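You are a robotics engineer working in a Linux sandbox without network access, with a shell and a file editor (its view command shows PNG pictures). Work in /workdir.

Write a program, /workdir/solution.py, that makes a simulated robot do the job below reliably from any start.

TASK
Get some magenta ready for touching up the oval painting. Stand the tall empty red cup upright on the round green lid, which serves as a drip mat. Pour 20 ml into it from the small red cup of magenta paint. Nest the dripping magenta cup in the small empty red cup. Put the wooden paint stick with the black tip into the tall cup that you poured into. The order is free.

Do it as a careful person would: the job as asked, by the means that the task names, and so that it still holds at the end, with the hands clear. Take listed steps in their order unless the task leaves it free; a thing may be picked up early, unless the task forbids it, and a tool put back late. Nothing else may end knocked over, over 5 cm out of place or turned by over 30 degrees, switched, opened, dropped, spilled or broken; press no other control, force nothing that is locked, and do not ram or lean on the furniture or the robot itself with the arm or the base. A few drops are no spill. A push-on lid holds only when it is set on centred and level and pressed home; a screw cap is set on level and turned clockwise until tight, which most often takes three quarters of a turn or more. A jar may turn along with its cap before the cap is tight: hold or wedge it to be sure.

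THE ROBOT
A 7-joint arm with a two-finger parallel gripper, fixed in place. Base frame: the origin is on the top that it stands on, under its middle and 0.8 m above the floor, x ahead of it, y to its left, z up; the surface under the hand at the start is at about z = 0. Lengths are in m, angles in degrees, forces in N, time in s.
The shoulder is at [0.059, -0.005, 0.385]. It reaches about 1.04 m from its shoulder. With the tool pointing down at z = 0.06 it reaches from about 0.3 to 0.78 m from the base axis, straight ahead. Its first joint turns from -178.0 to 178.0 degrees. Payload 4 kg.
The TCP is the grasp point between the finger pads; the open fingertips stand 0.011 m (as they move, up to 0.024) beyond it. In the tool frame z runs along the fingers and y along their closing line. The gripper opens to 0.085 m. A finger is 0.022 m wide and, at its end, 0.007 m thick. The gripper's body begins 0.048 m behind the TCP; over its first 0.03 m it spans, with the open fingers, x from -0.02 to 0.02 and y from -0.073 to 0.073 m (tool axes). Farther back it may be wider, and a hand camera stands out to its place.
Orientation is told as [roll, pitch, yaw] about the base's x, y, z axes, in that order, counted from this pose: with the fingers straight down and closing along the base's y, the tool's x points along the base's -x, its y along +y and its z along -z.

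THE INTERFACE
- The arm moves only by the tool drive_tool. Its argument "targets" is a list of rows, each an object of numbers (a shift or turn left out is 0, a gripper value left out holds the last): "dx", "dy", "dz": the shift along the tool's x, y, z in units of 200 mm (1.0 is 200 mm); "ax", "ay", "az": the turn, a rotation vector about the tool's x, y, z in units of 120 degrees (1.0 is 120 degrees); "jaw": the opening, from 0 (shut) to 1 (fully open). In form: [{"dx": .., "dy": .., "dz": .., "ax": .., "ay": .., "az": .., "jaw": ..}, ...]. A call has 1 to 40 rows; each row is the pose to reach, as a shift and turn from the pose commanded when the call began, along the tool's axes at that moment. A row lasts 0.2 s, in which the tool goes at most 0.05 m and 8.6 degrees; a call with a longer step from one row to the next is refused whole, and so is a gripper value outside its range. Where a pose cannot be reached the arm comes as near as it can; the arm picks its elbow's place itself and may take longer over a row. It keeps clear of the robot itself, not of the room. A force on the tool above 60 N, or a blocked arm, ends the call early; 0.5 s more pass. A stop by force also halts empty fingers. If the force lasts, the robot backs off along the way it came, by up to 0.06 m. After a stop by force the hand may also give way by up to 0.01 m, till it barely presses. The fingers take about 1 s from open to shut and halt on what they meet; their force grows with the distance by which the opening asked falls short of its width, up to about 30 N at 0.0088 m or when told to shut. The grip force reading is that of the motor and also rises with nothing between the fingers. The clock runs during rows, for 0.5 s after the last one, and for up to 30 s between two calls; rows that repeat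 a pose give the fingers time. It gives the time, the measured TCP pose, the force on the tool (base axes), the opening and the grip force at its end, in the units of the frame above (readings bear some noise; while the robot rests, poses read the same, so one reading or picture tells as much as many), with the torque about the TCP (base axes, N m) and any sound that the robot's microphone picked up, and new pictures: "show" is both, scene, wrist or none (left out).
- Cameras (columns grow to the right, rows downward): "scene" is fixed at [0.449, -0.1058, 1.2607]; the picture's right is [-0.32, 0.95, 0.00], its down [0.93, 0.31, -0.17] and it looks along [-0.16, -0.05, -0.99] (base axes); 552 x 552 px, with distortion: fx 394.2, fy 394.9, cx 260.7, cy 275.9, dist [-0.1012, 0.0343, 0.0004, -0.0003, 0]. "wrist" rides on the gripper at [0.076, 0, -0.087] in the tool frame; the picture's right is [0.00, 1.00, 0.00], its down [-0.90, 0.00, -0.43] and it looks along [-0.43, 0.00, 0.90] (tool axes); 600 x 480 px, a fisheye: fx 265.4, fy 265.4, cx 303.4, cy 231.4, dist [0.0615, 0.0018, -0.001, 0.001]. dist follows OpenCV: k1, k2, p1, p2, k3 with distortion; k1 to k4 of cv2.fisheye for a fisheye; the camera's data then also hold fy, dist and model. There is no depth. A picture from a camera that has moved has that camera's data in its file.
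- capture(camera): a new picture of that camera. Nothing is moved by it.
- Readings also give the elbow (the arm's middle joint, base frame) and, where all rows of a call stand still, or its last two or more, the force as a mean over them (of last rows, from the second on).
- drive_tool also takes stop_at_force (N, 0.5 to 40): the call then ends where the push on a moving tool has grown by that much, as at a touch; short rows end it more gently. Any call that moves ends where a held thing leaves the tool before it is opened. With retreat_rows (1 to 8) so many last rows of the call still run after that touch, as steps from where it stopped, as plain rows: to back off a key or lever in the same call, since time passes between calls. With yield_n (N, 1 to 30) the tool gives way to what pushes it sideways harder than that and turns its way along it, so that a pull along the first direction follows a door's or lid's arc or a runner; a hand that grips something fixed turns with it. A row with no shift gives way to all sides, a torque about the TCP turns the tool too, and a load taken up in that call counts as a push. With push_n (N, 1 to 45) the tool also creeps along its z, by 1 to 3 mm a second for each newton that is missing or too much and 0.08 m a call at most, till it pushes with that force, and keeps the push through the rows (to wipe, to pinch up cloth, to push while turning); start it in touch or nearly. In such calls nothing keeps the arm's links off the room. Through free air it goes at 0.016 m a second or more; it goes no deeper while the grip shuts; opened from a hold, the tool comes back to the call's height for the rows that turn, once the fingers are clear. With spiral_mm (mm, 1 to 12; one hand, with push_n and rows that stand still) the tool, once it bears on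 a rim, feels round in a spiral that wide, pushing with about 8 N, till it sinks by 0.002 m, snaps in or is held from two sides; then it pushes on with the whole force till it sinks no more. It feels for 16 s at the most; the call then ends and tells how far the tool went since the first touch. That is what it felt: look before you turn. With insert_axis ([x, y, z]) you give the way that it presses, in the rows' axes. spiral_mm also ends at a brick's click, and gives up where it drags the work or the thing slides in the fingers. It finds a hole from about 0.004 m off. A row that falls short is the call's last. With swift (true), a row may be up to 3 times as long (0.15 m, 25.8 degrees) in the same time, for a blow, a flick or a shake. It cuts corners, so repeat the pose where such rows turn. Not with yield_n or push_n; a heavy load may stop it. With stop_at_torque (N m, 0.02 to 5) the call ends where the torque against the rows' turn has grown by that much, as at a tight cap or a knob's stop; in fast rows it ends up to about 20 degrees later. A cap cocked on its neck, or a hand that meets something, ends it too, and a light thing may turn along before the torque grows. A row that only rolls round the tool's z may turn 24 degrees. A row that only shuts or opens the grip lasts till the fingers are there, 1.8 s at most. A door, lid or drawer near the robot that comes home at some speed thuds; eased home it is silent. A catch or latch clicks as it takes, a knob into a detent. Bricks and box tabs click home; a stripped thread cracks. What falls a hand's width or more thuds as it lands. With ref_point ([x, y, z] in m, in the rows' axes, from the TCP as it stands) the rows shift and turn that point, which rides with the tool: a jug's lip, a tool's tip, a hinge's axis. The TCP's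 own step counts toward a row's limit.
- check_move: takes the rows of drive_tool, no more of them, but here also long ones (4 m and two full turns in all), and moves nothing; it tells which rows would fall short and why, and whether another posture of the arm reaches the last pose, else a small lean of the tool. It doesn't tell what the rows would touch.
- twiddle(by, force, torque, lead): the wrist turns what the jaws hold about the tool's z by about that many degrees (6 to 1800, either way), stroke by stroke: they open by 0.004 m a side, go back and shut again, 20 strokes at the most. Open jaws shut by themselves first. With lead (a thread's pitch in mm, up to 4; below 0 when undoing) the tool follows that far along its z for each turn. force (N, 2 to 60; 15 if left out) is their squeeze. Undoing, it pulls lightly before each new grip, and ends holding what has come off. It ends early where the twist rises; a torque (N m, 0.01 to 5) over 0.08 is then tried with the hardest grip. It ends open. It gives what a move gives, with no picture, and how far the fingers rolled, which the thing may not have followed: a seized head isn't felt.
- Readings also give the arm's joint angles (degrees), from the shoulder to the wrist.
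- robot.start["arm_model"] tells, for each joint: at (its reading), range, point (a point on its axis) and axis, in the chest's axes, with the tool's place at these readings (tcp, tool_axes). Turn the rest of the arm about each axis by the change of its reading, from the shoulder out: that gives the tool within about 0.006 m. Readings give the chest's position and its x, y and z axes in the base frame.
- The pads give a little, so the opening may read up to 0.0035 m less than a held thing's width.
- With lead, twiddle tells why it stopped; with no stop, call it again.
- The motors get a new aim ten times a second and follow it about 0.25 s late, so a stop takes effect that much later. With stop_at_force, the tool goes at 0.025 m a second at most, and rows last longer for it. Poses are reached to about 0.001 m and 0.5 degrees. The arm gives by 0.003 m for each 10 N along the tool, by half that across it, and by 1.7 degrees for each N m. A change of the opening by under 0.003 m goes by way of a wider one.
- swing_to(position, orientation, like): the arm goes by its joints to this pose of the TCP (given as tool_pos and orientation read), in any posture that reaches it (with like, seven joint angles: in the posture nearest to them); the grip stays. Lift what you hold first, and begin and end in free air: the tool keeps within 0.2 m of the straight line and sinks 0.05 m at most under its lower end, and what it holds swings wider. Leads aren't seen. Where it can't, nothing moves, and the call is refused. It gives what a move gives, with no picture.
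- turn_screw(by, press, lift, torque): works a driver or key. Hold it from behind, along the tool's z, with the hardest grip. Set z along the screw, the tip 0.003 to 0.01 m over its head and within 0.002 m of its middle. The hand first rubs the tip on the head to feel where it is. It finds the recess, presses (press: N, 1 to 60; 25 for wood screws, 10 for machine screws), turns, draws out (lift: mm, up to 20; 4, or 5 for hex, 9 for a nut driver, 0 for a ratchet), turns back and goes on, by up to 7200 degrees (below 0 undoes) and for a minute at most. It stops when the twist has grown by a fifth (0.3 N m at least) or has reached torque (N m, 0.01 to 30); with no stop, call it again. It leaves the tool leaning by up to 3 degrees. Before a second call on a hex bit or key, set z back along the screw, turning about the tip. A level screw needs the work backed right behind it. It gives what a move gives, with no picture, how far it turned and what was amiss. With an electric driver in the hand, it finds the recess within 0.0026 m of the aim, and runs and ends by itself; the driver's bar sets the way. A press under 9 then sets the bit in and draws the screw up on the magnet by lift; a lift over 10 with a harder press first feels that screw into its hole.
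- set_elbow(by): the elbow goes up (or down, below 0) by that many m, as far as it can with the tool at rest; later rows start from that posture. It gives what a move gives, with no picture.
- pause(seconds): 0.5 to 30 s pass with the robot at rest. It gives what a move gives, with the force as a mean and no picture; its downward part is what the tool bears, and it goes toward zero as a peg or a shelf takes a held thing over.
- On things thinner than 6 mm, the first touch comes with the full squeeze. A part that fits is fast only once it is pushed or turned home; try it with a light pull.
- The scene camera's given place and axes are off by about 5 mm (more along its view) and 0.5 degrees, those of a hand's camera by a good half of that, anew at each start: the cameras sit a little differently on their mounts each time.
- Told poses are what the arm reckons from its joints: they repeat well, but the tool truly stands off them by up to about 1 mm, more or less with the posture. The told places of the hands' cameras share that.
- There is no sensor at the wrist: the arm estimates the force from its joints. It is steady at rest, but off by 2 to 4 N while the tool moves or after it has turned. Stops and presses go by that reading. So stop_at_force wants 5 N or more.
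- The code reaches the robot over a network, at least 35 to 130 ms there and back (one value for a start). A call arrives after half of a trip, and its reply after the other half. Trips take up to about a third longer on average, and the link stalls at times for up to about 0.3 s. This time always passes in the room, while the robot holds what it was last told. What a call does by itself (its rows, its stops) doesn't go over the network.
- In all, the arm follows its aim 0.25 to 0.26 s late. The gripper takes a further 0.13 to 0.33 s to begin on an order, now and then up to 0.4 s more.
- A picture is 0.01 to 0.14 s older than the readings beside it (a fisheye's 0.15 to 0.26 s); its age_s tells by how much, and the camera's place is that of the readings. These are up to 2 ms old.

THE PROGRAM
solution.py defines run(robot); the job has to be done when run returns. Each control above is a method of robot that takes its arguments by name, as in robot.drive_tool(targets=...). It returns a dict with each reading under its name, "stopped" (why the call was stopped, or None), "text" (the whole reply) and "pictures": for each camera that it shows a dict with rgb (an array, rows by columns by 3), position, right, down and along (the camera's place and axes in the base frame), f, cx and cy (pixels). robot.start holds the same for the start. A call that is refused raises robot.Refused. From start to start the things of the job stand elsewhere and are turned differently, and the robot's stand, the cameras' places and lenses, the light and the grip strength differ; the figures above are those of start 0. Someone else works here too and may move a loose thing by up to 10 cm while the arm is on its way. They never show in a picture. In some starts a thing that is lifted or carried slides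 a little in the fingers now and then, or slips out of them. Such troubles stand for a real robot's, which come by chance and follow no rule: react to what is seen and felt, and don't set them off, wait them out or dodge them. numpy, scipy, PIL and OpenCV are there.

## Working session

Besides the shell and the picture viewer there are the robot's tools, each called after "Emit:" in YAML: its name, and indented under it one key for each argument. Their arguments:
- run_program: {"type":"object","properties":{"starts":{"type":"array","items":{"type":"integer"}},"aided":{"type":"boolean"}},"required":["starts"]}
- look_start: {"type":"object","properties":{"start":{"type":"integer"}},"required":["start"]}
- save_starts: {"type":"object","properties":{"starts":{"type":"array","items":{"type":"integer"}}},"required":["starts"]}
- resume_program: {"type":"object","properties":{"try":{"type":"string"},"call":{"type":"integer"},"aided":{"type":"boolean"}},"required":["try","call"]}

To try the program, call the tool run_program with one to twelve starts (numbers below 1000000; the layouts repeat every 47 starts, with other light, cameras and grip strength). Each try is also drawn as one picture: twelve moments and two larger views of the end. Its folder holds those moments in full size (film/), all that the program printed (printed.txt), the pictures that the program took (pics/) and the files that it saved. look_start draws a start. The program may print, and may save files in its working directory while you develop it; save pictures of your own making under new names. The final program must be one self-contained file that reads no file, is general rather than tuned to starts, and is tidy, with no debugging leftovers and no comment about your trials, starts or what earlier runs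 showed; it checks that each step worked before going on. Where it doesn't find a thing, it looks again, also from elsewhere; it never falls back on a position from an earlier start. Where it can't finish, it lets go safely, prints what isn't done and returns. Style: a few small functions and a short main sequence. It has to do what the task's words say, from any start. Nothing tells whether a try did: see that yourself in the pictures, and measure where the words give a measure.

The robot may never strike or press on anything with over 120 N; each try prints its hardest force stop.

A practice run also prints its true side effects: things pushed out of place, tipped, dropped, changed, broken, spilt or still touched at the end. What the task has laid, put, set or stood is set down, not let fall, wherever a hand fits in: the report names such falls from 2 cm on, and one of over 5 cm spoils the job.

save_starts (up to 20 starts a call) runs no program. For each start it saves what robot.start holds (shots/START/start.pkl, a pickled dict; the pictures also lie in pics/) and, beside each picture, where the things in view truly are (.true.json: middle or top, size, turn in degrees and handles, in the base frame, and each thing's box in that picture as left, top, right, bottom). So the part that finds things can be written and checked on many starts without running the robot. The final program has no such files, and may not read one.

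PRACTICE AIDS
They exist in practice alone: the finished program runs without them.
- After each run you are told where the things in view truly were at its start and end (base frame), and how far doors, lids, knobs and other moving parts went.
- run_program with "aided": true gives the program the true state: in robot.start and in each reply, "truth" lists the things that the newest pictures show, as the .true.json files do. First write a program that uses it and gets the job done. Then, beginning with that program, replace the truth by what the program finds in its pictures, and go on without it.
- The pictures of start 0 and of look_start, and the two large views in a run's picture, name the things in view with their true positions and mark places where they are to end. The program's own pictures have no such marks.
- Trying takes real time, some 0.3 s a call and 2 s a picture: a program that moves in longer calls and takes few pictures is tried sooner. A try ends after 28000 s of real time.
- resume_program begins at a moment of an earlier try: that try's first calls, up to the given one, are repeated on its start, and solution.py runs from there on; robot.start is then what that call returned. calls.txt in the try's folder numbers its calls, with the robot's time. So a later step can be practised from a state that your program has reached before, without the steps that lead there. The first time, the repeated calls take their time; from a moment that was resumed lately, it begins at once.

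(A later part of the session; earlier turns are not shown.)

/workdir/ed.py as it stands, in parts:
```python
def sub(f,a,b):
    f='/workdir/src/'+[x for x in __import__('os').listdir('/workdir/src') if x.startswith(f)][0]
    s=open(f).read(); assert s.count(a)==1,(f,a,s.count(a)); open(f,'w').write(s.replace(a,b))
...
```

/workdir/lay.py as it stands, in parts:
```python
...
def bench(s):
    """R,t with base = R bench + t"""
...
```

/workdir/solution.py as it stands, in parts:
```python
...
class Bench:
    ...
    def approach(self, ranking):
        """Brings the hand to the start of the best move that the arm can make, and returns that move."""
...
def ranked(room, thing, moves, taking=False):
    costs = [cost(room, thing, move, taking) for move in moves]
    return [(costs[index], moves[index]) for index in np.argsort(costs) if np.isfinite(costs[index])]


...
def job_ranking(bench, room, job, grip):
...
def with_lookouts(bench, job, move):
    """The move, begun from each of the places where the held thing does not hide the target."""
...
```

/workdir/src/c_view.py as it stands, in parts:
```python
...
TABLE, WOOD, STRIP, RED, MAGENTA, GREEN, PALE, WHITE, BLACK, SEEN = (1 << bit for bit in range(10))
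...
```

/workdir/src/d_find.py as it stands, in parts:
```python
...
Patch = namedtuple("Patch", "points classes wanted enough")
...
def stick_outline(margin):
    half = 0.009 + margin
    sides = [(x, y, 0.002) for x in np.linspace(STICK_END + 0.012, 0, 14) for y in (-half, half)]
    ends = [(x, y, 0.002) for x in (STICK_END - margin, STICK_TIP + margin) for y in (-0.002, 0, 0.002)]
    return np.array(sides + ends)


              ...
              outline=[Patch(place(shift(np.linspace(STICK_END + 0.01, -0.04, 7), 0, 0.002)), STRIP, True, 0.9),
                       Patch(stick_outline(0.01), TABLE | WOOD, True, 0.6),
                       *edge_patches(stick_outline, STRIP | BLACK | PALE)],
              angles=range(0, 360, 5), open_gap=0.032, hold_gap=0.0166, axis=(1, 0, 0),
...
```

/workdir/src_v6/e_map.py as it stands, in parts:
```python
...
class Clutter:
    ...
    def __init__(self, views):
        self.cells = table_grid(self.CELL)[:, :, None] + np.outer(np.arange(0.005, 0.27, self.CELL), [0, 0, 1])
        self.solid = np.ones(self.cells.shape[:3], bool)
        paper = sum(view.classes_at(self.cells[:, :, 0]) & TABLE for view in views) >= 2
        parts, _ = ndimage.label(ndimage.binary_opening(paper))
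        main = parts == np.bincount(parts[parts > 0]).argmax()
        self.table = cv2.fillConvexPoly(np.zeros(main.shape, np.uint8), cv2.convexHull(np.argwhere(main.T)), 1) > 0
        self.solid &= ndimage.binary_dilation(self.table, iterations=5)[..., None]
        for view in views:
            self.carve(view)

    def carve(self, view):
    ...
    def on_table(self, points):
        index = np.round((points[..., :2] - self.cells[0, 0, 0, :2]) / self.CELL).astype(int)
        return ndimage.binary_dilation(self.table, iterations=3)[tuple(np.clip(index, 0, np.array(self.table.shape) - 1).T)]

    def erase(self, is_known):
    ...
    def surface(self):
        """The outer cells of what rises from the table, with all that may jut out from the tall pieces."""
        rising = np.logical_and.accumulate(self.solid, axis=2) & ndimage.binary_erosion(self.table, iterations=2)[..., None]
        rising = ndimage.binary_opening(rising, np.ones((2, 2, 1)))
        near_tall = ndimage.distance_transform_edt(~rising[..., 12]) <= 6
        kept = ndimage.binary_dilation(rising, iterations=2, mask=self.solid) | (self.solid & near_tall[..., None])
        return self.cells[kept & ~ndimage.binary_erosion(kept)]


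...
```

```bash
cd /workdir; cat src/g_skills.py; cat build.sh ed.py dbg.py
```

```text
# ---------------------------------------------------------------- moves

# A held thing goes along path, in the target's frame; from aside metres away the camera sees the target beside it.
Job = namedtuple("Job", "thing target path aside spins")
NESTED_HEIGHT = 0.026
CUP_FLOOR, FLOOR_RADIUS, WALL_SLOPE = 0.0015, 0.0251, 0.115  # inside the tall cup


def upright(pose):
    return shift(*place(pose))


def backed(pose, distance=0.07):
    return pose @ shift(z=-distance)


def way_from_painting(bench, thing, wanted):
    """The shortest shift that takes a round thing's middle the wanted distance from the painting's edge."""
    if PAINTING not in bench.poses or thing is STICK:
        return np.zeros(3)
    spot, painting = place(bench.poses[thing]), bench.poses[PAINTING]
    offsets = (spot - apply(painting, painting_outline(0, 0, 720))) * [1, 1, 0]
    nearest = offsets[norm(offsets, axis=1).argmin()]
    side = -1 if over_painting(spot, painting) else 1
    return side * nearest / norm(nearest) * max(wanted - side * norm(nearest), 0)


def fingertip(tilt):
    """The leaning hand with the lowest corner of its nearly shut fingertips at the origin."""
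    return lean(tilt) @ shift(0.011 * np.sign(tilt), 0, -0.0235)


def cradle_grips():
    """The thin tall cup is not squeezed: the pads close round its narrow part, and it hangs between their edges."""
    return [(shift(-0.0035, 0, 0.051) @ lean(tilt) @ shift(-0.011, 0, -0.005), abs(tilt - 42) / 200)
            for tilt in (35, 42, 50, 58, 67)]


def rim_grips(*tilts):
    """Grips on a small cup; with the camera right above its rim, a slip would be hard to see."""
    return [(shift(z=PAINT.height + 0.001) @ lean(tilt), abs(tilt) / 200 + 0.5 * (tilt > 10)) for tilt in tilts]


def stick_grips():
    """The flatter the fingertips lie, the longer the piece of the stick's thin edge that they hold."""
    return [(shift(-0.11) @ yaw(turn) @ fingertip(tilt), abs(tilt) / 40 + 0.15 * (tilt * (90 - turn) < 0) + turn / 900)
            for turn in (0, 180) for tilt in (-20, -12, 12, 20)]


def taking_moves(bench, thing, grip):
    aside = way_from_painting(bench, thing, thing.radius + 0.012)
    lifts = [shift(z=0.004), shift(*aside[:2], 0.004), shift(*aside[:2], 0.075)]
    moves = []
    for anchor in [np.eye(4)] if thing is STICK else yaw(HEADINGS):
        grasp = bench.poses[thing] @ anchor @ grip
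        moves.append(Move(anchor, grip, [backed(grasp), grasp], [lift @ grasp for lift in lifts]))
    return moves


def setting_path(height):
    return shift(z=height + np.array([0.075, 0.035, 0]))


def pouring_path(last):
    """The magenta cup tipping up to this angle, its lip over the tall cup's middle and its foot just above the rim."""
    angles = np.linspace(0, last, 9)
    lip = shift(0.008, 0, TALL.height + 0.012 + PAINT.height * np.cos(np.radians(angles + 9)))
    return lip @ pitch(angles) @ shift(-PAINT.radius, 0, -PAINT.height)


def leaning_stick(x, z, slant):
    return shift(x, 0, z) @ pitch(90 - slant) @ shift(-STICK_TIP)


def dipping_path():
    """The stick going in steeply and then leaning toward the rim."""
    return np.array([leaning_stick(0.004, TALL.height + 0.04, 12), leaning_stick(0.008, 0.019, 12),
                     leaning_stick(0.013, 0.01, 26)])


STAND = Job(TALL, LID, setting_path(LID.height), 0.16, [0])
POUR = Job(PAINT, TALL, pouring_path(66), 0.06, [0, 180])
NEST = Job(PAINT, SPARE, setting_path(NESTED_HEIGHT), 0.07, [0])
DIP = Job(STICK, TALL, dipping_path(), 0.09, [0])


def job_ranking(bench, room, job, grip):
    moves = []
    for spun in yaw(job.spins) @ grip:
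        for anchor in yaw(HEADINGS):
            work = bench.poses[job.target] @ anchor @ job.path @ spun
            moves.append(Move(anchor, spun, work, [work[0] if job is POUR else backed(work[-1])]))
    return ranked(room, job.thing, moves)


def with_lookouts(bench, job, move):
    """The move, begun from each of the places where the held thing does not hide the target."""
    start = move.way_in[0]
    facing = yaw(heading(start))
    attitudes = facing @ lean([25, -20]) if job is DIP else [shift(*-place(start)) @ start]
    over = shift(*place(bench.poses[job.target])[:2], place(start)[2]) @ facing
    for side in (180, 115, 245):
        for spot in place(over @ yaw(side) @ shift(job.aside * np.array([1, 1.3, 1.45]), 0, [0.01, 0.01, 0.08])):
            for lookout in shift(*spot) @ attitudes:
                hidden = 1 - bench.share_in_sight(job.target, lookout)
                if hidden < 0.45:
                    risk = bench.share_at_risk(middle(job.thing, lookout @ inv(move.grip)))
                    dislike = 0.15 * (side != 180) + 2 * hidden ** 2 + 0.3 * risk
                    yield move._replace(way_in=[lookout, *move.way_in], dislike=dislike)


# ---------------------------------------------------------------- skills

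def sight(bench, thing, view):
    """Sees that the thing is still about where it was; returns the motion that brings a plan up to date."""
    before = bench.poses[thing]
    if not bench.confirm(thing, [view]):
        raise Trouble(f"the {thing.name} is no longer where it was")
    return bench.poses[thing] @ inv(before)


def close_in(bench, thing, ranking, to_touch):
    """Brings the hand in by the best move, looking on the way; returns the move, fitted to where the thing is.

    With to_touch, the hand goes on until the fingertips press lightly on what lies there.
    """
    arm = bench.arm
    move = bench.approach(ranking)
    change = sight(bench, thing, bench.look())
    arm.follow([change @ backed(move.way_in[-1], 0.04)], 0.5)
    change = sight(bench, thing, bench.look()) @ change
    goal = change @ move.way_in[-1]
    if arm.follow([backed(goal, 0.035), shift(z=0.005 * to_touch) @ goal], 0.12, stop_at_force=10):
        raise Trouble("the hand met something on its way in")
    if to_touch:
        if not arm.follow([shift(z=-0.005) @ goal], 0.025, stop_at_force=5):
            raise Trouble("the fingertips found nothing to touch")
        arm.follow([shift(z=-0.001) @ arm.pose])
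    return move._replace(way_out=change @ np.array(move.way_out))


def grasp(bench, thing, grips, jobs):
    """Takes hold of the thing with the grip that best suits both the taking and the jobs; returns the way out."""
    arm, room = bench.arm, bench.room(thing)
    rooms = [bench.room(thing, job.target) for job in jobs]
    ranking = []
    for grip, dislike in grips:
        dislike += 0.2 * sum(np.allclose(grip, used) for used in bench.used_grips)
        options = ranked(room, thing, taking_moves(bench, thing, grip), taking=True)
        for job, job_room in zip(jobs, rooms) if options else []:
            dislike += min((price for price, _ in job_ranking(bench, job_room, job, grip)), default=np.inf)
        ranking += [(price + dislike, move) for price, move in options if np.isfinite(dislike)]
    arm.set_gap(thing.open_gap)
    move = close_in(bench, thing, sorted(ranking, key=lambda option: option[0]), to_touch=thing is STICK)
    arm.set_gap(thing.hold_gap)
    bench.held, bench.grip = thing, inv(bench.poses[thing] @ move.anchor) @ arm.pose
    bench.way_back = move.way_out[::-1] @ inv(bench.grip)
    feel_hold(bench)
    return move.way_out


def take(bench, thing, grips, jobs):
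    way_out = grasp(bench, thing, grips, jobs)
    if thing.marks is not None:
        note_pattern(bench, bench.look())
    bench.arm.follow(way_out, 0.25)
    view = bench.look()
    check_hold(bench, view)
    if thing is PAINT:
        note_pattern(bench, view)  # on the table the painting may have hidden a part of it


def note_pattern(bench, view):
    bench.pattern = pattern(view, bench.held, bench.held_pose()[None])[0]


def feel_hold(bench):
    """A squeezed thing keeps the fingers a little wider than they were told."""
    thing = bench.held
    if not thing.sag and not 0.0008 < bench.arm.gap - thing.hold_gap < 0.009:
        raise Lost(f"the fingers do not hold the {thing.name}")


def check_hold(bench, view):
    """Sees that the thing is in the fingers and notes how it sits there; says whether it has stayed put."""
    feel_hold(bench)
    thing, before = bench.held, bench.held_pose()
    if thing is TALL:
        _, score = refine([view], thing.outline[:1], before, [0.004, 0.001, 0.008, 0, 0, 0])
        if score < 0.7:
            raise Lost("the tall cup is not in the fingers")
    else:
        grip, score = track(view, thing, bench.pattern, bench.grip)
        if score > FOUND:
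            bench.grip = grip
        elif thing is PAINT:
            raise Stuck("the magenta cup sits askew in the fingers")
    view.hide(apply(bench.arm.pose, load_of(thing, bench.grip)))
    bench.view_past_load = view
    slip = inv(before) @ bench.held_pose()
    return norm(place(slip)) < thing.play[0] and norm(turn_of(slip)) < thing.play[1]


def release(bench, pose):
    """Lets go of the held thing, which then stands at the pose, and backs away."""
    thing = bench.held
    bench.arm.set_gap(thing.open_gap)
    bench.poses[thing], bench.held = pose, None
    bench.handled.add(thing)
    bench.arm.follow([backed(bench.arm.pose)], 0.3)


def put_back(bench):
    """Sets the held thing down where it was taken from."""
    above, low, _ = bench.way_back @ bench.grip
    if not bench.travel(bench.room(), above, [low]):
        raise Trouble(f"the {bench.held.name} cannot be put back")
    bench.arm.follow([shift(z=-0.004) @ low], 0.1, stop_at_force=5)
    release(bench, bench.poses[bench.held])


def bring(bench, job):
    """Carries the held thing to where the job's target is in view.

    Returns a function that turns a path of the thing in the target's frame into tool poses.
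    """
    for _ in range(4):
        room, grip = bench.room(job.target), bench.grip
        best = job_ranking(bench, room, job, grip)[:12]
        move = bench.approach(ranked(room, job.thing, [way for _, move in best for way in with_lookouts(bench, job, move)]))
        view = bench.look()
        steady = check_hold(bench, view)
        if not bench.confirm(job.target, [view]):
            if not bench.search_near(job.target, [view]):
                break
        elif steady:
            return lambda path: bench.poses[job.target] @ move.anchor @ path @ move.grip @ inv(grip) @ bench.grip
    raise Stuck(f"the {job.target.name} is not to be seen")


def slide(bench, thing, spot, travel):
    """Presses the fingertips on a spot of a flat thing (in its frame) and draws it over the table."""
    arm = bench.arm
    touches = (upright(bench.poses[thing] @ shift(*spot, thing.height)) @ yaw(HEADINGS)[:, None]
               @ np.array([fingertip(tilt) for tilt in (-15, 15, 30, 45)])).reshape(-1, 4, 4)
    moves = [Move(None, None, [backed(touch), touch], shift(*travel) @ [touch, backed(touch)]) for touch in touches]
    arm.set_gap(0.0)
    close_in(bench, thing, ranked(bench.room(thing), thing, moves), to_touch=True)
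    arm.follow([shift(*travel) @ arm.pose], 0.08)
    arm.follow([backed(arm.pose)], 0.3)
    arm.set_gap(MAX_GAP)
    bench.poses[thing] = shift(*travel) @ bench.poses[thing]


def watch_pour(bench):
    """A view in which the magenta cup has stayed put in the fingers and the tall cup in its place."""
    view = bench.look()
    if not check_hold(bench, view):
        raise Trouble("the magenta cup slid in the fingers")
    sight(bench, TALL, view)
    return view


def tip(bench, hand_for):
    """Tips the magenta cup until no more runs out, lets it drip off over the tall cup and comes back."""
    arm, lookout, tipping = bench.arm, bench.arm.pose, pouring_path(bench.pouring_angle)
    arm.follow(hand_for(tipping[:1]), 0.4)
    watch_pour(bench)
    path = hand_for(tipping)
    arm.follow(path[1:5], 0.4)
    arm.follow(path[5:], 0.2)
    arm.pause(8)
    arm.follow(path[:2:-1], 0.4)
    arm.pause(3)
    arm.follow([*path[2::-1], lookout], 0.4)


def paint_volume(view, cup):
    """Millilitres in the tall cup at this pose, from how much wider than its floor the paint looks."""
    if agreement([view], [Patch(ring(0.014, 0.01, 24), MAGENTA | RED, True, 1)], cup[None])[0] < 0.35:
        return 0.0
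    camera = place(view.pose)
    height = camera[2] - place(cup)[2]
    points = apply(cup, ring(np.arange(0.022, 0.032, 0.00005), CUP_FLOOR, 120))
    brightening = ndimage.gaussian_filter1d(view.colours_at(points)[..., 1], 6, axis=0, order=1)
    edge = points[brightening.argmax(axis=0), np.arange(120)]
    at_mouth = points[100] + (camera - points[100]) * TALL.height / height
    edge = edge[norm((at_mouth - place(cup))[:, :2], axis=1) < TALL.radius - 0.003, :2]
    circle = optimize.least_squares(lambda fit: (norm(edge - fit[:2], axis=1) - fit[2]) / 0.0003,
                                    [*place(cup)[:2], 0.027], loss="cauchy", x_scale=0.001).x
    depth = (circle[2] - FLOOR_RADIUS) / (WALL_SLOPE + circle[2] / height)
    return 1e6 * np.pi * (FLOOR_RADIUS + WALL_SLOPE * depth / 2) ** 2 * depth


def stick_shows(views, cup):
    """Whether the colour of wood shows in the white mouth of the tall cup at this pose."""
    mouth = Patch(ring(np.array([0.012, 0.02, 0.028]), TALL.height, 60).reshape(-1, 3), WOOD | TABLE, True, 1)
    return agreement(views, [mouth], cup[None])[0] > 0.09
#!/bin/sh
# build.sh [extra files]: solution.py = src/*.py + extras
cd /workdir && cat src/*.py "$@" > solution.py && python3 -c "import solution"
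def sub(f,a,b):
    f='/workdir/src/'+[x for x in __import__('os').listdir('/workdir/src') if x.startswith(f)][0]
    s=open(f).read(); assert s.count(a)==1,(f,a,s.count(a)); open(f,'w').write(s.replace(a,b))
def between(f,a,b,new):
    f='/workdir/src/'+[x for x in __import__('os').listdir('/workdir/src') if x.startswith(f)][0]
    s=open(f).read(); i=s.index(a); j=s.index(b,i+1) if b else len(s); open(f,'w').write(s[:i]+new+s[j:])


# ======================= development wrapper (not part of the final program)
import pickle, time, traceback
np.set_printoptions(precision=3, suppress=True, linewidth=200)
NAMES = {TALL: 'mixing cup', SPARE: 'spare paint cup', PAINT: 'cup of magenta paint', LID: 'tub lid', STICK: 'paint stick', PAINTING: 'oval painting'}
LOG, SHOTS, TRUTH, STATE = [], [], {}, {}
def log(*a):
    LOG.append('%6.1f ' % STATE['t'] + ' '.join(str(x) for x in a))
class Spy:
    def __init__(s, robot): s.r = robot; s.start = robot.start; s.Refused = robot.Refused; s.n = 0; s.see(robot.start)
    def see(s, r):
        STATE['t'] = r.get('t') or STATE.get('t', 0)
        for t in r.get('truth') or []:
            o = TRUTH.get(t['name'])
            b = STATE.get('bench')
            if o and t['name'] not in ('yoghurt pot','jar lid','wet coaster','stir stick') and norm(np.subtract(o['centre'], t['centre'])) > .004 and not (b and b.held and NAMES[b.held] == t['name']): log('MOVED', t['name'], o['centre'], '->', t['centre'], 'tilt', t.get('tilt'))
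            TRUTH[t['name']] = t
        for l in r['text'].split('\n'):
            if 'heard' in l or ('out of reach' in l): log('TEXT', l[:150])
    def __getattr__(s, name):
        def call(**kw):
            r = getattr(s.r, name)(**kw); s.see(r)
            if name == 'check_move' and 'fall short' in r['text']: log('  check:', r['text'][:170].replace('\n', ' '))
            if r.get('stopped'): log('  stop:', r['stopped'][:70], r['tool_pos'])
            return r
        return call
def off(thing, pose):
    t = TRUTH.get(NAMES[thing])
    if pose is None or t is None: return '-'
    c = middle(thing, pose) if thing is STICK else place(pose @ shift(z=thing.height / 2))
    return np.round(1e3 * (c - t['centre']), 1)[:2 if thing is PAINTING else 3], t.get('tilt')
def wrapfn(owner, name, after):
    get = (lambda: owner[name]) if isinstance(owner, dict) else (lambda: getattr(owner, name))
    f = get()
    def g(*a, **k):
        t = time.time()
        try: r = f(*a, **k)
        except Trouble as e:
            log(name, 'TROUBLE', e); raise
        after(r, *a, dt=time.time() - t, **k); return r
    g.__name__ = name
    owner.__setitem__(name, g) if isinstance(owner, dict) else setattr(owner, name, g)
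def a_shoot(r, b, dt):
    STATE['bench'] = b
    SHOTS.append(dict(r[0], pose=r[1], gap=r[2], tag='', t=STATE['t'], truth=dict(TRUTH), held=b.held and b.held.name, grip=b.grip, mount=b.mount, poses={t.name: p.copy() for t, p in b.poses.items()}))
wrapfn(Bench, 'shoot', a_shoot)
wrapfn(globals(), 'search', lambda r, v, th, *a, dt: log('search', th.name, 'pic', len(SHOTS) - 1, '%.2f' % r[1], off(th, r[0])))
wrapfn(Bench, 'survey', lambda r, b, dt: log('mount', place(b.mount) * 1e3, turn_of(b.mount), 'real %.0fs' % dt))
def a_confirm(r, b, th, v, dt):
    log('confirm', th.name, 'pic', len(SHOTS) - 1, r, '%.2f' % agreement(v, th.outline, b.poses[th][None], b.poses.get(PAINTING))[0], off(th, b.poses[th]))
wrapfn(Bench, 'confirm', a_confirm)
def a_approach(r, b, ranking, dt):
    k = [m is r for _, m in ranking].index(True); p = r.way_in[-1]
    log('approach #%d/%d cost %.2f' % (k, len(ranking), ranking[k][0]), 'swivel %.0f tilt %.0f' % (swivel(p), np.degrees(np.arctan2(p[2, 0], -p[2, 2]))), 'q', np.round(b.arm.reply['joint angles']).astype(int), 'spin' if r.grip is not None and r.grip[1, 1] > .5 else '')
wrapfn(Bench, 'approach', a_approach)
def a_hold(r, b, v, dt):
    log('hold', b.held.name, 'pic', len(SHOTS) - 1, 'gap', b.arm.gap, STATE.pop('track', ''), 'err', off(b.held, b.held_pose()), 'nom %.0f' % np.degrees(np.arccos(min(b.held_pose()[2, 2], 1))), '' if r else 'SLID')
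def a_track(r, v, th, known, grip, dt):
    ch = inv(grip) @ r[0]; STATE['track'] = 'track %.2f %s %s' % (r[1], np.round(place(ch) * 1e3, 1), np.round(turn_of(ch), 1))
    if r[1] < .55: log(STATE['track'])
G = globals()
wrapfn(G, 'check_hold', a_hold)
wrapfn(G, 'track', a_track)
wrapfn(G, 'grasp', lambda r, b, th, *a, dt: log('took', th.name, b.arm.gap, b.arm.reply['gripper_force'], 'real %.0fs' % dt))
wrapfn(G, 'slide', lambda r, b, th, spot, travel, dt: log('slid', th.name, travel))
wrapfn(G, 'release', lambda r, b, p, dt: log('released'))
wrapfn(G, 'paint_volume', lambda r, *a, dt: log('volume pic', len(SHOTS) - 1, r))
wrapfn(G, 'stick_shows', lambda r, *a, dt: log('stick shows', r))
wrapfn(Arm, 'unwind', lambda r, a, dt: log('unwind'))
_pause = Arm.pause
def pause(a, seconds):
    _pause(a, seconds)
    if seconds > 5:
        STATE['bench'].shoot(); log('tipped', TRUTH['cup of magenta paint']['tilt'])
Arm.pause = pause
_run = run
def run(robot):
    t = time.time()
    try: _run(Spy(robot))
    except Exception: print(traceback.format_exc()[-900:]); log(traceback.format_exc())
    finally:
        log('real %.0fs' % (time.time() - t))
        open('log.txt', 'w').write('\n'.join(LOG) + '\n')
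        pickle.dump((SHOTS, TRUTH), open('pics.pkl', 'wb'))
```

```bash
cd /workdir; cp -r src src_v7; cat > e1.py <<'EOF'
from ed import *
sub('d', """                       Patch(stick_outline(0.01), TABLE | WOOD, True, 0.6),
""", "")
sub('e', """        self.table = cv2.fillConvexPoly(np.zeros(main.shape, np.uint8), cv2.convexHull(np.argwhere(main.T)), 1) > 0
        self.solid &= ndimage.binary_dilation(self.table, iterations=5)[..., None]
""", """        table = cv2.fillConvexPoly(np.zeros(main.shape, np.uint8), cv2.convexHull(np.argwhere(main.T)), 1) > 0
        self.inner_table = ndimage.binary_erosion(table, iterations=2)
        self.outer_table = ndimage.binary_dilation(table, iterations=3)
        self.solid &= ndimage.binary_dilation(table, iterations=5)[..., None]
""")
sub('e', """        return ndimage.binary_dilation(self.table, iterations=3)[tuple(np.clip(index, 0, np.array(self.table.shape) - 1).T)]
""", """        return self.outer_table[tuple(np.clip(index, 0, np.array(self.outer_table.shape) - 1).T)]
""")
sub('e', """ & ndimage.binary_erosion(self.table, iterations=2)[..., None]
""", """ & self.inner_table[..., None]
""")
EOF
PYTHONPATH=. python3 e1.py; grep -n "\.table" src/*.py; ./build.sh dbg.py; awk 'length>120{print FILENAME": "FNR": "length}' src/*.py; cat sm.sh lg.sh
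```

```text
src/g_skills.py: 232: 124
#!/bin/sh
# sm.sh run: one line per start
for d in /workdir/runs/$1_start*; do echo "${d##*start}: $(grep -E 'tipped|volume|TROUBLE|SLID|slid|shows|real [0-9]+s$' $d/log.txt | grep -v -E 'took|mount' | sed -E 's/^ *[0-9.]+ //; s/volume pic [0-9]+ ([0-9]+\.[0-9]).*/vol \1/; s/hold (.{5}).*SLID/\1-SLID/; s/.*TROUBLE (.{38}).*/!\1/' | tr '\n' ';')"; done
#!/bin/sh
# lg.sh run start [n]
grep -v -E 'MOVED (yoghurt|jar lid|wet coaster|stir stick)' /workdir/runs/$1_start$2/log.txt | sed 's/array//g; s/  */ /g' | cut -c1-170 | head -${3:-60}
```

Emit:
run_program:
  starts: [29,91,92,33,19,20,45,46]
  aided: true

```text
start 29: the program ran to its end; ended at 304 s after 160 calls; force stops 0; side effects: none; picture: runs/054_start29/film.png
truly, at the start (base frame, m): mixing cup middle [0.829, -0.164, 0.043], turned 41.0 degrees; tub lid middle [0.275, -0.404, 0.005], turned -124.0 degrees; cup of magenta paint middle [0.491, -0.138, 0.024], turned 111.0 degrees; spare paint cup middle [0.387, -0.213, 0.024], turned -119.0 degrees; paint stick middle [0.48, -0.446, 0.001], turned -108.0 degrees
truly, at the end (base frame, m): mixing cup middle [0.278, -0.401, 0.053], turned -99.0 degrees; tub lid middle [0.275, -0.404, 0.005], turned -124.0 degrees; cup of magenta paint middle [0.387, -0.213, 0.052], turned 160.0 degrees; spare paint cup middle [0.387, -0.213, 0.024], turned -119.0 degrees; paint stick middle [0.294, -0.392, 0.078], turned 118.0 degrees
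truly, parts that move: blower switch slides from 0 (shut) to 9 (open) mm: 0 at the start, 0 to 0 on the way, 0 at the end; spinner platter turns from 0 (shut) to 360 (open) degrees: 0 at the start, 0 to 0 on the way, 0 at the end; kitchen scale tare button slides from 0 (shut) to 2 (open) mm: -0 at the start, -0 to -0 on the way, -0 at the end; medium pump slides from 0 (shut) to 13 (open) mm: -0 at the start, -0 to -0 on the way, -0 at the end; small spray bottle trigger turns from 0 (shut) to 20 (open) degrees: -0 at the start, -0 to -0 on the way, -0 at the end; dial turns from 0 (shut) to 355 (open) degrees: 0 at the start, 0 to 0 on the way, 0 at the end

start 91: the program ran to its end; ended at 306 s after 160 calls; force stops 0; side effects: none; picture: runs/054_start91/film.png
truly, at the start (base frame, m): mixing cup middle [0.863, -0.248, 0.043], turned -94.0 degrees; tub lid middle [0.238, -0.191, 0.005], turned 41.0 degrees; cup of magenta paint middle [0.403, -0.13, 0.024], turned 129.0 degrees; spare paint cup middle [0.433, -0.397, 0.024], turned -127.0 degrees; paint stick middle [0.347, -0.359, 0.001], turned -64.0 degrees; cup of black paint middle [0.516, -0.254, 0.043], turned -45.0 degrees; cup of purple paint middle [0.583, -0.166, 0.024], turned -114.0 degrees; oval painting middle [0.311, 0.074, 0.063], turned -60.0 degrees; cup of yellow paint middle [0.644, -0.099, 0.024], turned -115.0 degrees
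truly, at the end (base frame, m): mixing cup middle [0.239, -0.192, 0.053], turned -64.0 degrees; tub lid middle [0.238, -0.191, 0.005], turned 41.0 degrees; cup of magenta paint middle [0.434, -0.398, 0.052], turned -156.0 degrees; spare paint cup middle [0.434, -0.398, 0.024], turned -127.0 degrees; paint stick middle [0.223, -0.202, 0.078], turned -65.0 degrees; yoghurt pot middle [0.272, 0.021, 0.03], turned -145.0 degrees; oval painting middle [0.311, 0.074, 0.063], turned -60.0 degrees
truly, parts that move: blower switch slides from 0 (shut) to 9 (open) mm: 0 at the start, 0 to 0 on the way, 0 at the end; kitchen scale tare button slides from 0 (shut) to 2 (open) mm: -0 at the start, -0 to -0 on the way, -0 at the end; medium pump slides from 0 (shut) to 13 (open) mm: -0 at the start, -0 to -0 on the way, -0 at the end; small spray bottle trigger turns from 0 (shut) to 20 (open) degrees: -0 at the start, -0 to -0 on the way, -0 at the end; dial turns from 0 (shut) to 355 (open) degrees: 0 at the start, 0 to 0 on the way, 0 at the end

start 92: the program ran to its end; ended at 314 s after 159 calls; force stops 0; side effects: none; picture: runs/054_start92/film.png
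truly, at the start (base frame, m): mixing cup middle [0.826, -0.181, 0.043], turned 158.0 degrees; tub lid middle [0.257, -0.148, 0.005], turned 62.0 degrees; cup of magenta paint middle [0.639, 0.067, 0.024], turned -129.0 degrees; spare paint cup middle [0.472, -0.326, 0.024], turned -99.0 degrees; paint stick middle [0.424, -0.434, 0.001], turned -131.0 degrees; cup of black paint middle [0.516, -0.254, 0.043], turned -45.0 degrees
truly, at the end (base frame, m): mixing cup middle [0.26, -0.149, 0.053], turned -163.0 degrees; tub lid middle [0.257, -0.148, 0.005], turned 62.0 degrees; cup of magenta paint middle [0.474, -0.325, 0.051], turned -98.0 degrees; spare paint cup middle [0.474, -0.325, 0.024], turned -100.0 degrees; paint stick middle [0.268, -0.132, 0.078], turned 152.0 degrees; yoghurt pot middle [0.272, 0.021, 0.03], turned -145.0 degrees; oval painting middle [0.311, 0.074, 0.063], turned -60.0 degrees
truly, parts that move: blower switch slides from 0 (shut) to 9 (open) mm: 0 at the start, 0 to 0 on the way, 0 at the end; kitchen scale tare button slides from 0 (shut) to 2 (open) mm: -0 at the start, -0 to -0 on the way, -0 at the end; medium pump slides from 0 (shut) to 13 (open) mm: -0 at the start, -0 to -0 on the way, -0 at the end; small spray bottle trigger turns from 0 (shut) to 20 (open) degrees: -0 at the start, -0 to -0 on the way, -0 at the end; dial turns from 0 (shut) to 355 (open) degrees: 0 at the start, 0 to 0 on the way, 0 at the end

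start 33: the program ran to its end; ended at 312 s after 161 calls; force stops 0; side effects: none; picture: runs/054_start33/film.png
truly, at the start (base frame, m): mixing cup middle [0.878, -0.173, 0.043], turned -11.0 degrees; tub lid middle [0.303, -0.323, 0.005], turned -8.0 degrees; cup of magenta paint middle [0.527, -0.088, 0.024], turned 165.0 degrees; spare paint cup middle [0.413, -0.208, 0.024], turned 83.0 degrees; paint stick middle [0.519, -0.46, 0.001], turned 93.0 degrees; yoghurt pot middle [0.558, 0.11, 0.03], turned 98.0 degrees; oval painting middle [0.347, 0.039, 0.063], turned -60.0 degrees; cup of yellow paint middle [0.679, -0.134, 0.024], turned -115.0 degrees; yoghurt pot middle [0.526, 0.239, 0.03], turned 161.0 degrees; cup of purple paint middle [0.619, -0.202, 0.024], turned -114.0 degrees; sponge middle [0.787, -0.046, 0.016]; jar lid middle [0.672, 0.318, 0.092], turned -53.0 degrees; cup of black paint middle [0.552, -0.29, 0.043], turned -45.0 degrees; stir stick middle [0.74, 0.21, 0.001], turned -44.0 degrees; stir stick middle [0.769, 0.187, 0.001], turned -50.0 degrees; stick pot middle [0.877, 0.042, 0.049], turned -45.0 degrees
truly, at the end (base frame, m): mixing cup middle [0.305, -0.324, 0.053], turned -110.0 degrees; tub lid middle [0.303, -0.323, 0.005], turned -8.0 degrees; cup of magenta paint middle [0.414, -0.21, 0.051], turned -138.0 degrees; spare paint cup middle [0.414, -0.209, 0.024], turned 83.0 degrees; paint stick middle [0.323, -0.318, 0.078], turned 106.0 degrees; yoghurt pot middle [0.308, -0.014, 0.03], turned -145.0 degrees
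truly, parts that move: blower switch slides from 0 (shut) to 9 (open) mm: 0 at the start, 0 to 0 on the way, 0 at the end; spinner platter turns from 0 (shut) to 360 (open) degrees: 0 at the start, 0 to 0 on the way, 0 at the end; kitchen scale tare button slides from 0 (shut) to 2 (open) mm: -0 at the start, -0 to -0 on the way, -0 at the end; medium pump slides from 0 (shut) to 13 (open) mm: -0 at the start, -0 to -0 on the way, -0 at the end; small spray bottle trigger turns from 0 (shut) to 20 (open) degrees: -0 at the start, -0 to -0 on the way, -0 at the end; dial turns from 0 (shut) to 355 (open) degrees: 0 at the start, 0 to 0 on the way, 0 at the end

start 19: the program ran to its end; ended at 226 s after 149 calls; force stops 0; side effects: none; picture: runs/054_start19/film.png
truly, at the start (base frame, m): mixing cup middle [0.921, -0.349, 0.043], turned 137.0 degrees; tub lid middle [0.246, -0.324, 0.005], turned -69.0 degrees; cup of magenta paint middle [0.673, -0.052, 0.024], turned -37.0 degrees; spare paint cup middle [0.576, -0.116, 0.024], turned 115.0 degrees; paint stick middle [0.495, -0.485, 0.001], turned 40.0 degrees; oval painting middle [0.382, 0.003, 0.063], turned -60.0 degrees; cup of black paint middle [0.587, -0.325, 0.043], turned -45.0 degrees; cup of purple paint middle [0.654, -0.237, 0.024], turned -114.0 degrees
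truly, at the end (base frame, m): mixing cup middle [0.987, -0.373, 0.043], turned 133.0 degrees; tub lid middle [0.246, -0.324, 0.005], turned -69.0 degrees; cup of magenta paint middle [0.673, -0.052, 0.024], turned -37.0 degrees; spare paint cup middle [0.576, -0.116, 0.024], turned 115.0 degrees; paint stick middle [0.495, -0.485, 0.001], turned 40.0 degrees; oval painting middle [0.382, 0.003, 0.063], turned -60.0 degrees; cup of black paint middle [0.587, -0.325, 0.043], turned -45.0 degrees; cup of purple paint middle [0.654, -0.237, 0.024], turned -114.0 degrees; cup of yellow paint middle [0.714, -0.169, 0.024], turned -115.0 degrees; yoghurt pot middle [0.594, 0.075, 0.03], turned 98.0 degrees
truly, parts that move: blower switch slides from 0 (shut) to 9 (open) mm: 0 at the start, 0 to 0 on the way, 0 at the end; spinner platter turns from 0 (shut) to 360 (open) degrees: 0 at the start, 0 to 0 on the way, 0 at the end; spinner knob turns from 0 (shut) to 90 (open) degrees: 0 at the start, 0 to 0 on the way, 0 at the end; medium pump slides from 0 (shut) to 13 (open) mm: -0 at the start, -0 to -0 on the way, -0 at the end; small spray bottle trigger turns from 0 (shut) to 20 (open) degrees: -0 at the start, -0 to -0 on the way, -0 at the end; kitchen scale tare button slides from 0 (shut) to 2 (open) mm: -0 at the start, -0 to -0 on the way, -0 at the end; dial turns from 0 (shut) to 355 (open) degrees: 0 at the start, 0 to 0 on the way, 0 at the end
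stand_tall_cup: the tall cup is no longer where it was
stand_tall_cup: the hand has no clear way there
stand_tall_cup: the hand has no clear way there
stand_tall_cup: the hand has no clear way there
stand_tall_cup: the hand has no clear way there
Not done: stand_tall_cup, pour_paint, nest_cups, add_stick

start 20: the program ran to its end; ended at 296 s after 158 calls; force stops 0; side effects: none; picture: runs/054_start20/film.png
truly, at the start (base frame, m): mixing cup middle [0.904, -0.263, 0.043], turned -27.0 degrees; tub lid middle [0.35, -0.344, 0.005], turned 99.0 degrees; cup of magenta paint middle [0.453, -0.261, 0.024], turned -19.0 degrees; spare paint cup middle [0.653, -0.121, 0.024], turned -142.0 degrees; paint stick middle [0.509, -0.515, 0.001], turned 40.0 degrees; oval painting middle [0.382, 0.003, 0.063], turned -60.0 degrees; cup of black paint middle [0.587, -0.325, 0.043], turned -45.0 degrees; cup of purple paint middle [0.654, -0.237, 0.024], turned -114.0 degrees; yoghurt pot middle [0.594, 0.075, 0.03], turned 98.0 degrees; cup of yellow paint middle [0.714, -0.169, 0.024], turned -115.0 degrees
truly, at the end (base frame, m): mixing cup middle [0.351, -0.345, 0.053], turned -97.0 degrees; tub lid middle [0.35, -0.344, 0.005], turned 99.0 degrees; cup of magenta paint middle [0.652, -0.119, 0.052], turned -27.0 degrees; spare paint cup middle [0.652, -0.119, 0.024], turned -142.0 degrees; paint stick middle [0.369, -0.346, 0.078], turned 82.0 degrees; yoghurt pot middle [0.343, -0.049, 0.03], turned -145.0 degrees; oval painting middle [0.382, 0.003, 0.063], turned -60.0 degrees
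truly, parts that move: blower switch slides from 0 (shut) to 9 (open) mm: 0 at the start, 0 to 0 on the way, 0 at the end; spinner platter turns from 0 (shut) to 360 (open) degrees: 0 at the start, 0 to 0 on the way, 0 at the end; spinner knob turns from 0 (shut) to 90 (open) degrees: 0 at the start, 0 to 0 on the way, 0 at the end; medium pump slides from 0 (shut) to 13 (open) mm: -0 at the start, -0 to -0 on the way, -0 at the end; small spray bottle trigger turns from 0 (shut) to 20 (open) degrees: -0 at the start, -0 to -0 on the way, -0 at the end; kitchen scale tare button slides from 0 (shut) to 2 (open) mm: -0 at the start, -0 to -0 on the way, -0 at the end; dial turns from 0 (shut) to 355 (open) degrees: 0 at the start, 0 to 0 on the way, 0 at the end

start 45: the program ran to its end; ended at 318 s after 165 calls; force stops 0; side effects: none; picture: runs/054_start45/film.png
truly, at the start (base frame, m): mixing cup middle [0.826, -0.181, 0.043], turned 158.0 degrees; tub lid middle [0.257, -0.148, 0.005], turned 62.0 degrees; cup of magenta paint middle [0.639, 0.067, 0.024], turned -129.0 degrees; spare paint cup middle [0.472, -0.326, 0.024], turned -99.0 degrees; paint stick middle [0.424, -0.434, 0.001], turned -131.0 degrees
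truly, at the end (base frame, m): mixing cup middle [0.259, -0.151, 0.053], turned -163.0 degrees; tub lid middle [0.257, -0.148, 0.005], turned 62.0 degrees; cup of magenta paint middle [0.473, -0.326, 0.052], turned -90.0 degrees; spare paint cup middle [0.473, -0.326, 0.024], turned -98.0 degrees; paint stick middle [0.264, -0.132, 0.078], turned 160.0 degrees; yoghurt pot middle [0.272, 0.021, 0.03], turned -145.0 degrees; oval painting middle [0.311, 0.074, 0.063], turned -60.0 degrees
truly, parts that move: blower switch slides from 0 (shut) to 9 (open) mm: 0 at the start, 0 to 0 on the way, 0 at the end; kitchen scale tare button slides from 0 (shut) to 2 (open) mm: -0 at the start, -0 to -0 on the way, -0 at the end; medium pump slides from 0 (shut) to 13 (open) mm: -0 at the start, -0 to -0 on the way, -0 at the end; small spray bottle trigger turns from 0 (shut) to 20 (open) degrees: -0 at the start, -0 to -0 on the way, -0 at the end; dial turns from 0 (shut) to 355 (open) degrees: 0 at the start, 0 to 0 on the way, 0 at the end
nest_cups: the magenta cup does not sink into the empty one

start 46: the program ran to its end; ended at 379 s after 219 calls; force stops 0; side effects: none; picture: runs/054_start46/film.png
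truly, at the start (base frame, m): mixing cup middle [0.905, -0.141, 0.043], turned 142.0 degrees; tub lid middle [0.356, -0.233, 0.005], turned -64.0 degrees; cup of magenta paint middle [0.515, -0.093, 0.024], turned -37.0 degrees; spare paint cup middle [0.33, -0.367, 0.024], turned -49.0 degrees; paint stick middle [0.436, -0.415, 0.001], turned 149.0 degrees; cup of purple paint middle [0.619, -0.201, 0.024], turned -114.0 degrees; oval painting middle [0.347, 0.039, 0.063], turned -60.0 degrees; cup of yellow paint middle [0.679, -0.134, 0.024], turned -115.0 degrees; yoghurt pot middle [0.558, 0.11, 0.03], turned 98.0 degrees; cup of black paint middle [0.552, -0.29, 0.043], turned -45.0 degrees; sponge middle [0.787, -0.046, 0.016]
truly, at the end (base frame, m): mixing cup middle [0.357, -0.237, 0.053], turned 144.0 degrees; tub lid middle [0.356, -0.233, 0.005], turned -64.0 degrees; cup of magenta paint middle [0.33, -0.366, 0.053], turned -107.0 degrees; spare paint cup middle [0.33, -0.366, 0.024], turned -48.0 degrees; paint stick middle [0.344, -0.25, 0.078], turned -45.0 degrees; yoghurt pot middle [0.308, -0.014, 0.03], turned -145.0 degrees; oval painting middle [0.347, 0.039, 0.063], turned -60.0 degrees; cup of black paint middle [0.552, -0.29, 0.043], turned -45.0 degrees
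truly, parts that move: blower switch slides from 0 (shut) to 9 (open) mm: 0 at the start, 0 to 0 on the way, 0 at the end; spinner platter turns from 0 (shut) to 360 (open) degrees: 0 at the start, 0 to 0 on the way, 0 at the end; medium pump slides from 0 (shut) to 13 (open) mm: -0 at the start, -0 to -0 on the way, -0 at the end; small spray bottle trigger turns from 0 (shut) to 20 (open) degrees: -0 at the start, -0 to -0 on the way, -0 at the end; kitchen scale tare button slides from 0 (shut) to 2 (open) mm: -0 at the start, -0 to -0 on the way, -0 at the end; dial turns from 0 (shut) to 355 (open) degrees: 0 at the start, 0 to 0 on the way, 0 at the end; spinner knob turns from 0 (shut) to 90 (open) degrees: 0 at the start, 0 to 0 on the way, 0 at the end
stand_tall_cup: the tall cup is no longer where it was
```

```bash
cd /workdir; ./sm.sh 054; ./lg.sh 054 19 60; ./lg.sh 054 45 80 | tail -32
```

```text
19: !the tall cup is no longer where it was;approach TROUBLE the hand has no clear way there;grasp TROUBLE the hand has no clear way there;approach TROUBLE the hand has no clear way there;grasp TROUBLE the hand has no clear way there;approach TROUBLE the hand has no clear way there;grasp TROUBLE the hand has no clear way there;approach TROUBLE the hand has no clear way there;grasp TROUBLE the hand has no clear way there;real 337s;
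20: tipped 60;vol 19.4;stick shows True;real 660s;
29: tipped 60;vol 17.6;stick shows True;real 690s;
33: tipped 60;vol 19.0;stick shows True;real 704s;
45: tipped 60;vol 21.8;stick shows True;real 703s;
46: !the tall cup is no longer where it was;tipped 60;vol 19.0;stick shows True;real 772s;
91: tipped 60;vol 21.2;stick shows True;real 661s;
92: tipped 61;vol 20.7;stick shows True;real 671s;
 7.9 unwind
 43.4 search painting pic 9 0.76 (([-0.8, 1.4]), 0)
 43.4 search tall cup pic 9 0.68 (([-2.3, -0.6, -0.5]), 0)
 43.4 search magenta cup pic 9 0.75 (([-2.4, -0.7, 0. ]), 0)
 43.4 search small empty cup pic 9 0.74 (([-1.5, -1.1, 0. ]), 0)
 43.4 search green lid pic 9 0.72 (([-0.7, 0.2, 0. ]), 0)
 43.4 search paint stick pic 9 0.77 (([-0.6, -1.4, -1. ]), 0)
 43.4 mount [5.151 0.451 9.501] [-0.173 0.06 -0.062] real 87s
 63.5 search green lid pic 11 0.81 (([-0.9, 1.6, 0. ]), 0)
 67.0 unwind
 77.4 search tall cup pic 14 0.97 (([-2.2, -1. , -0.5]), 0)
 84.9 MOVED mixing cup [0.921, -0.349, 0.043] -> [0.987, -0.373, 0.043] tilt 0
 84.9 approach #0/20 cost 0.36 swivel 3 tilt 42 q [-27 73 -10 52 19 14 -9] 
 84.9 confirm tall cup pic 15 False 0.07 (([-68.2, 23. , -0.5]), 0)
 84.9 grasp TROUBLE the tall cup is no longer where it was
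 96.1 unwind
 101.3 search green lid pic 17 0.81 (([-1.4, 1.6, 0. ]), 0)
 104.8 unwind
 115.2 search tall cup pic 20 0.90 (([-1.4, -1.6, -0.5]), 0)
 119.7 approach TROUBLE the hand has no clear way there
 119.7 grasp TROUBLE the hand has no clear way there
 127.1 unwind
 132.4 search green lid pic 22 0.81 (([-2.1, 0.3, 0. ]), 0)
 135.8 unwind
 146.5 search tall cup pic 25 0.92 (([-1.5, -1.1, -0.5]), 0)
 150.6 approach TROUBLE the hand has no clear way there
 150.6 grasp TROUBLE the hand has no clear way there
 158.3 unwind
 163.4 search green lid pic 27 0.82 (([-1.7, 0.4, 0. ]), 0)
 166.9 unwind
 177.5 search tall cup pic 30 0.97 (([-1.5, -1.4, -0.5]), 0)
 182.3 approach TROUBLE the hand has no clear way there
 182.3 grasp TROUBLE the hand has no clear way there
 190.1 unwind
 195.2 search green lid pic 32 0.81 (([-2. , 0.7, 0. ]), 0)
 198.7 unwind
 209.4 search tall cup pic 35 0.97 (([-1.7, -1. , -0.5]), 0)
 213.7 approach TROUBLE the hand has no clear way there
 213.7 grasp TROUBLE the hand has no clear way there
 221.2 unwind
 225.8 unwind
 225.8 real 337s
 181.7 confirm tall cup pic 29 True 0.99 (([-1. , -0.5, -0.5]), 0)
 185.8 hold magenta cup pic 30 gap 0.0456 track 0.77 [-0.2 -0.1 -0.2] [0.2 0. 0.1] err (([ 0.2, -0.5, 0.5]), 0) nom 0 
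 185.8 confirm tall cup pic 30 True 1.00 (([-0.7, -0.2, -0.5]), 0)
 205.8 tipped 60
 217.1 hold magenta cup pic 32 gap 0.0456 track 0.91 [-0.1 0.3 -0.1] [-0.2 -0. -0.1] err (([ 0. , -0.5, -0.2]), 1) nom 1 
 217.1 confirm tall cup pic 32 True 0.93 (([ 0.2, -0.4, -0.5]), 0)
 217.1 volume pic 32 21.857572360762912
 225.5 approach #0/108 cost 0.07 swivel 73 tilt -10 q [-51 46 -18 89 29 52 58] 
 225.5 hold magenta cup pic 33 gap 0.0456 track 0.87 [0.2 0. 0.1] [-0.1 0. -0. ] err (([ 0.7, -0.9, 0.2]), 0) nom 0 
 225.5 confirm small empty cup pic 33 True 1.00 (([0.7, 0.1, 0. ]), 0)
 233.7 stop: stopped in row 8: the force on the tool changed by as much as was aske [0.4717, -0.3261, 0.0985]
 239.3 approach #0/108 cost 0.08 swivel 73 tilt -10 q [-51 47 -18 88 30 53 58] 
 239.3 hold magenta cup pic 34 gap 0.0456 track 0.87 [ 0. -0.1 -0.2] [ 0. -0.1 -0. ] err (([ 0.6, -0.3, -0.3]), 0) nom 0 
 239.3 confirm small empty cup pic 34 True 1.00 (([0.7, 0.1, 0. ]), 0)
 249.0 stop: stopped in row 17: the force on the tool changed by as much as was ask [0.4721, -0.3269, 0.0769]
 254.5 released
 254.5 confirm magenta cup pic 35 True 0.77 (([ 0.2, -0.2, -2. ]), 0)
 264.5 search paint stick pic 38 0.91 (([-0.5, 0.2, -1. ]), 0)
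 272.2 approach #0/4 cost 0.30 swivel 11 tilt 12 q [-55 46 -4 106 2 16 9] 
 272.2 confirm paint stick pic 39 True 0.99 (([-1.1, 0.5, -1. ]), 0)
 274.0 confirm paint stick pic 40 True 0.99 (([-0. , 0.7, -1. ]), 0)
 279.7 stop: stopped in row 10: the force on the tool changed by as much as was ask [0.3929, -0.4067, 0.0252]
 284.7 took paint stick 0.0185 2.4 real 30s
 287.7 hold paint stick pic 42 gap 0.0185 track 0.98 [-0.1 0.1 -0.6] [0. 0. 0.2] err (([ 0.1, 1.4, -1.2]), 0) nom 1 
 296.3 approach #0/120 cost 0.15 swivel -44 tilt -52 q [-36 18 14 120 -29 54 -50] 
 296.3 hold paint stick pic 43 gap 0.0185 track 0.86 [-0.4 -0. 0.3] [ 0. -0.1 -0.4] err (([ 1.2, 0.2, -0.2]), 32) nom 32 
 296.3 confirm tall cup pic 43 True 0.92 (([-0.6, 0.6, -0.5]), 0)
 310.3 released
 318.2 search tall cup pic 45 0.75 (([-1.4, 0. , -0.5]), 0)
 318.2 stick shows True
 318.2 confirm green lid pic 45 True 0.86 (([ 0.1, -0.7, 0. ]), 0)
 318.2 real 703s
```

```bash
cd /workdir; cat > e2.py <<'EOF'
from ed import *
sub('g', """        best = job_ranking(bench, room, job, grip)[:12]
        move = bench.approach(ranked(room, job.thing, [way for _, move in best for way in with_lookouts(bench, job, move)]))
""", """        ways = [way for _, move in job_ranking(bench, room, job, grip)[:12] for way in with_lookouts(bench, job, move)]
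        move = bench.approach(ranked(room, job.thing, ways))
""")
EOF
PYTHONPATH=. python3 e2.py; ./build.sh; awk 'length>120{print FILENAME": "FNR": "length}' solution.py; wc -l solution.py; python3 - <<'EOF'
import ast,re,collections
src=open('/workdir/solution.py').read()
t=ast.parse(src)
names=set()
for n in ast.walk(t):
    if isinstance(n,(ast.FunctionDef,ast.ClassDef)): names.add(n.name)
    elif isinstance(n,ast.Name) and isinstance(n.ctx,ast.Store): names.add(n.id)
    elif isinstance(n,ast.Attribute) and isinstance(n.ctx,ast.Store): names.add(n.attr)
    elif isinstance(n,ast.alias): names.add(n.asname or n.name)
    elif isinstance(n,ast.arg): names.add(n.arg)
print([n for n in sorted(names) if len(re.findall(r'\b'+n+r'\b',src))<2])
print(sorted([(n.end_lineno-n.lineno+1,n.name) for n in ast.walk(t) if isinstance(n,ast.FunctionDef)])[-10:])
EOF
```

```text
1330 solution.py
['run']
[(17, 'bring'), (17, 'recover'), (18, 'check_hold'), (18, 'close_in'), (18, 'grasp'), (18, 'mount_error'), (18, 'paper_marks'), (20, 'agreement'), (20, 'colour_classes'), (20, 'follow')]
```

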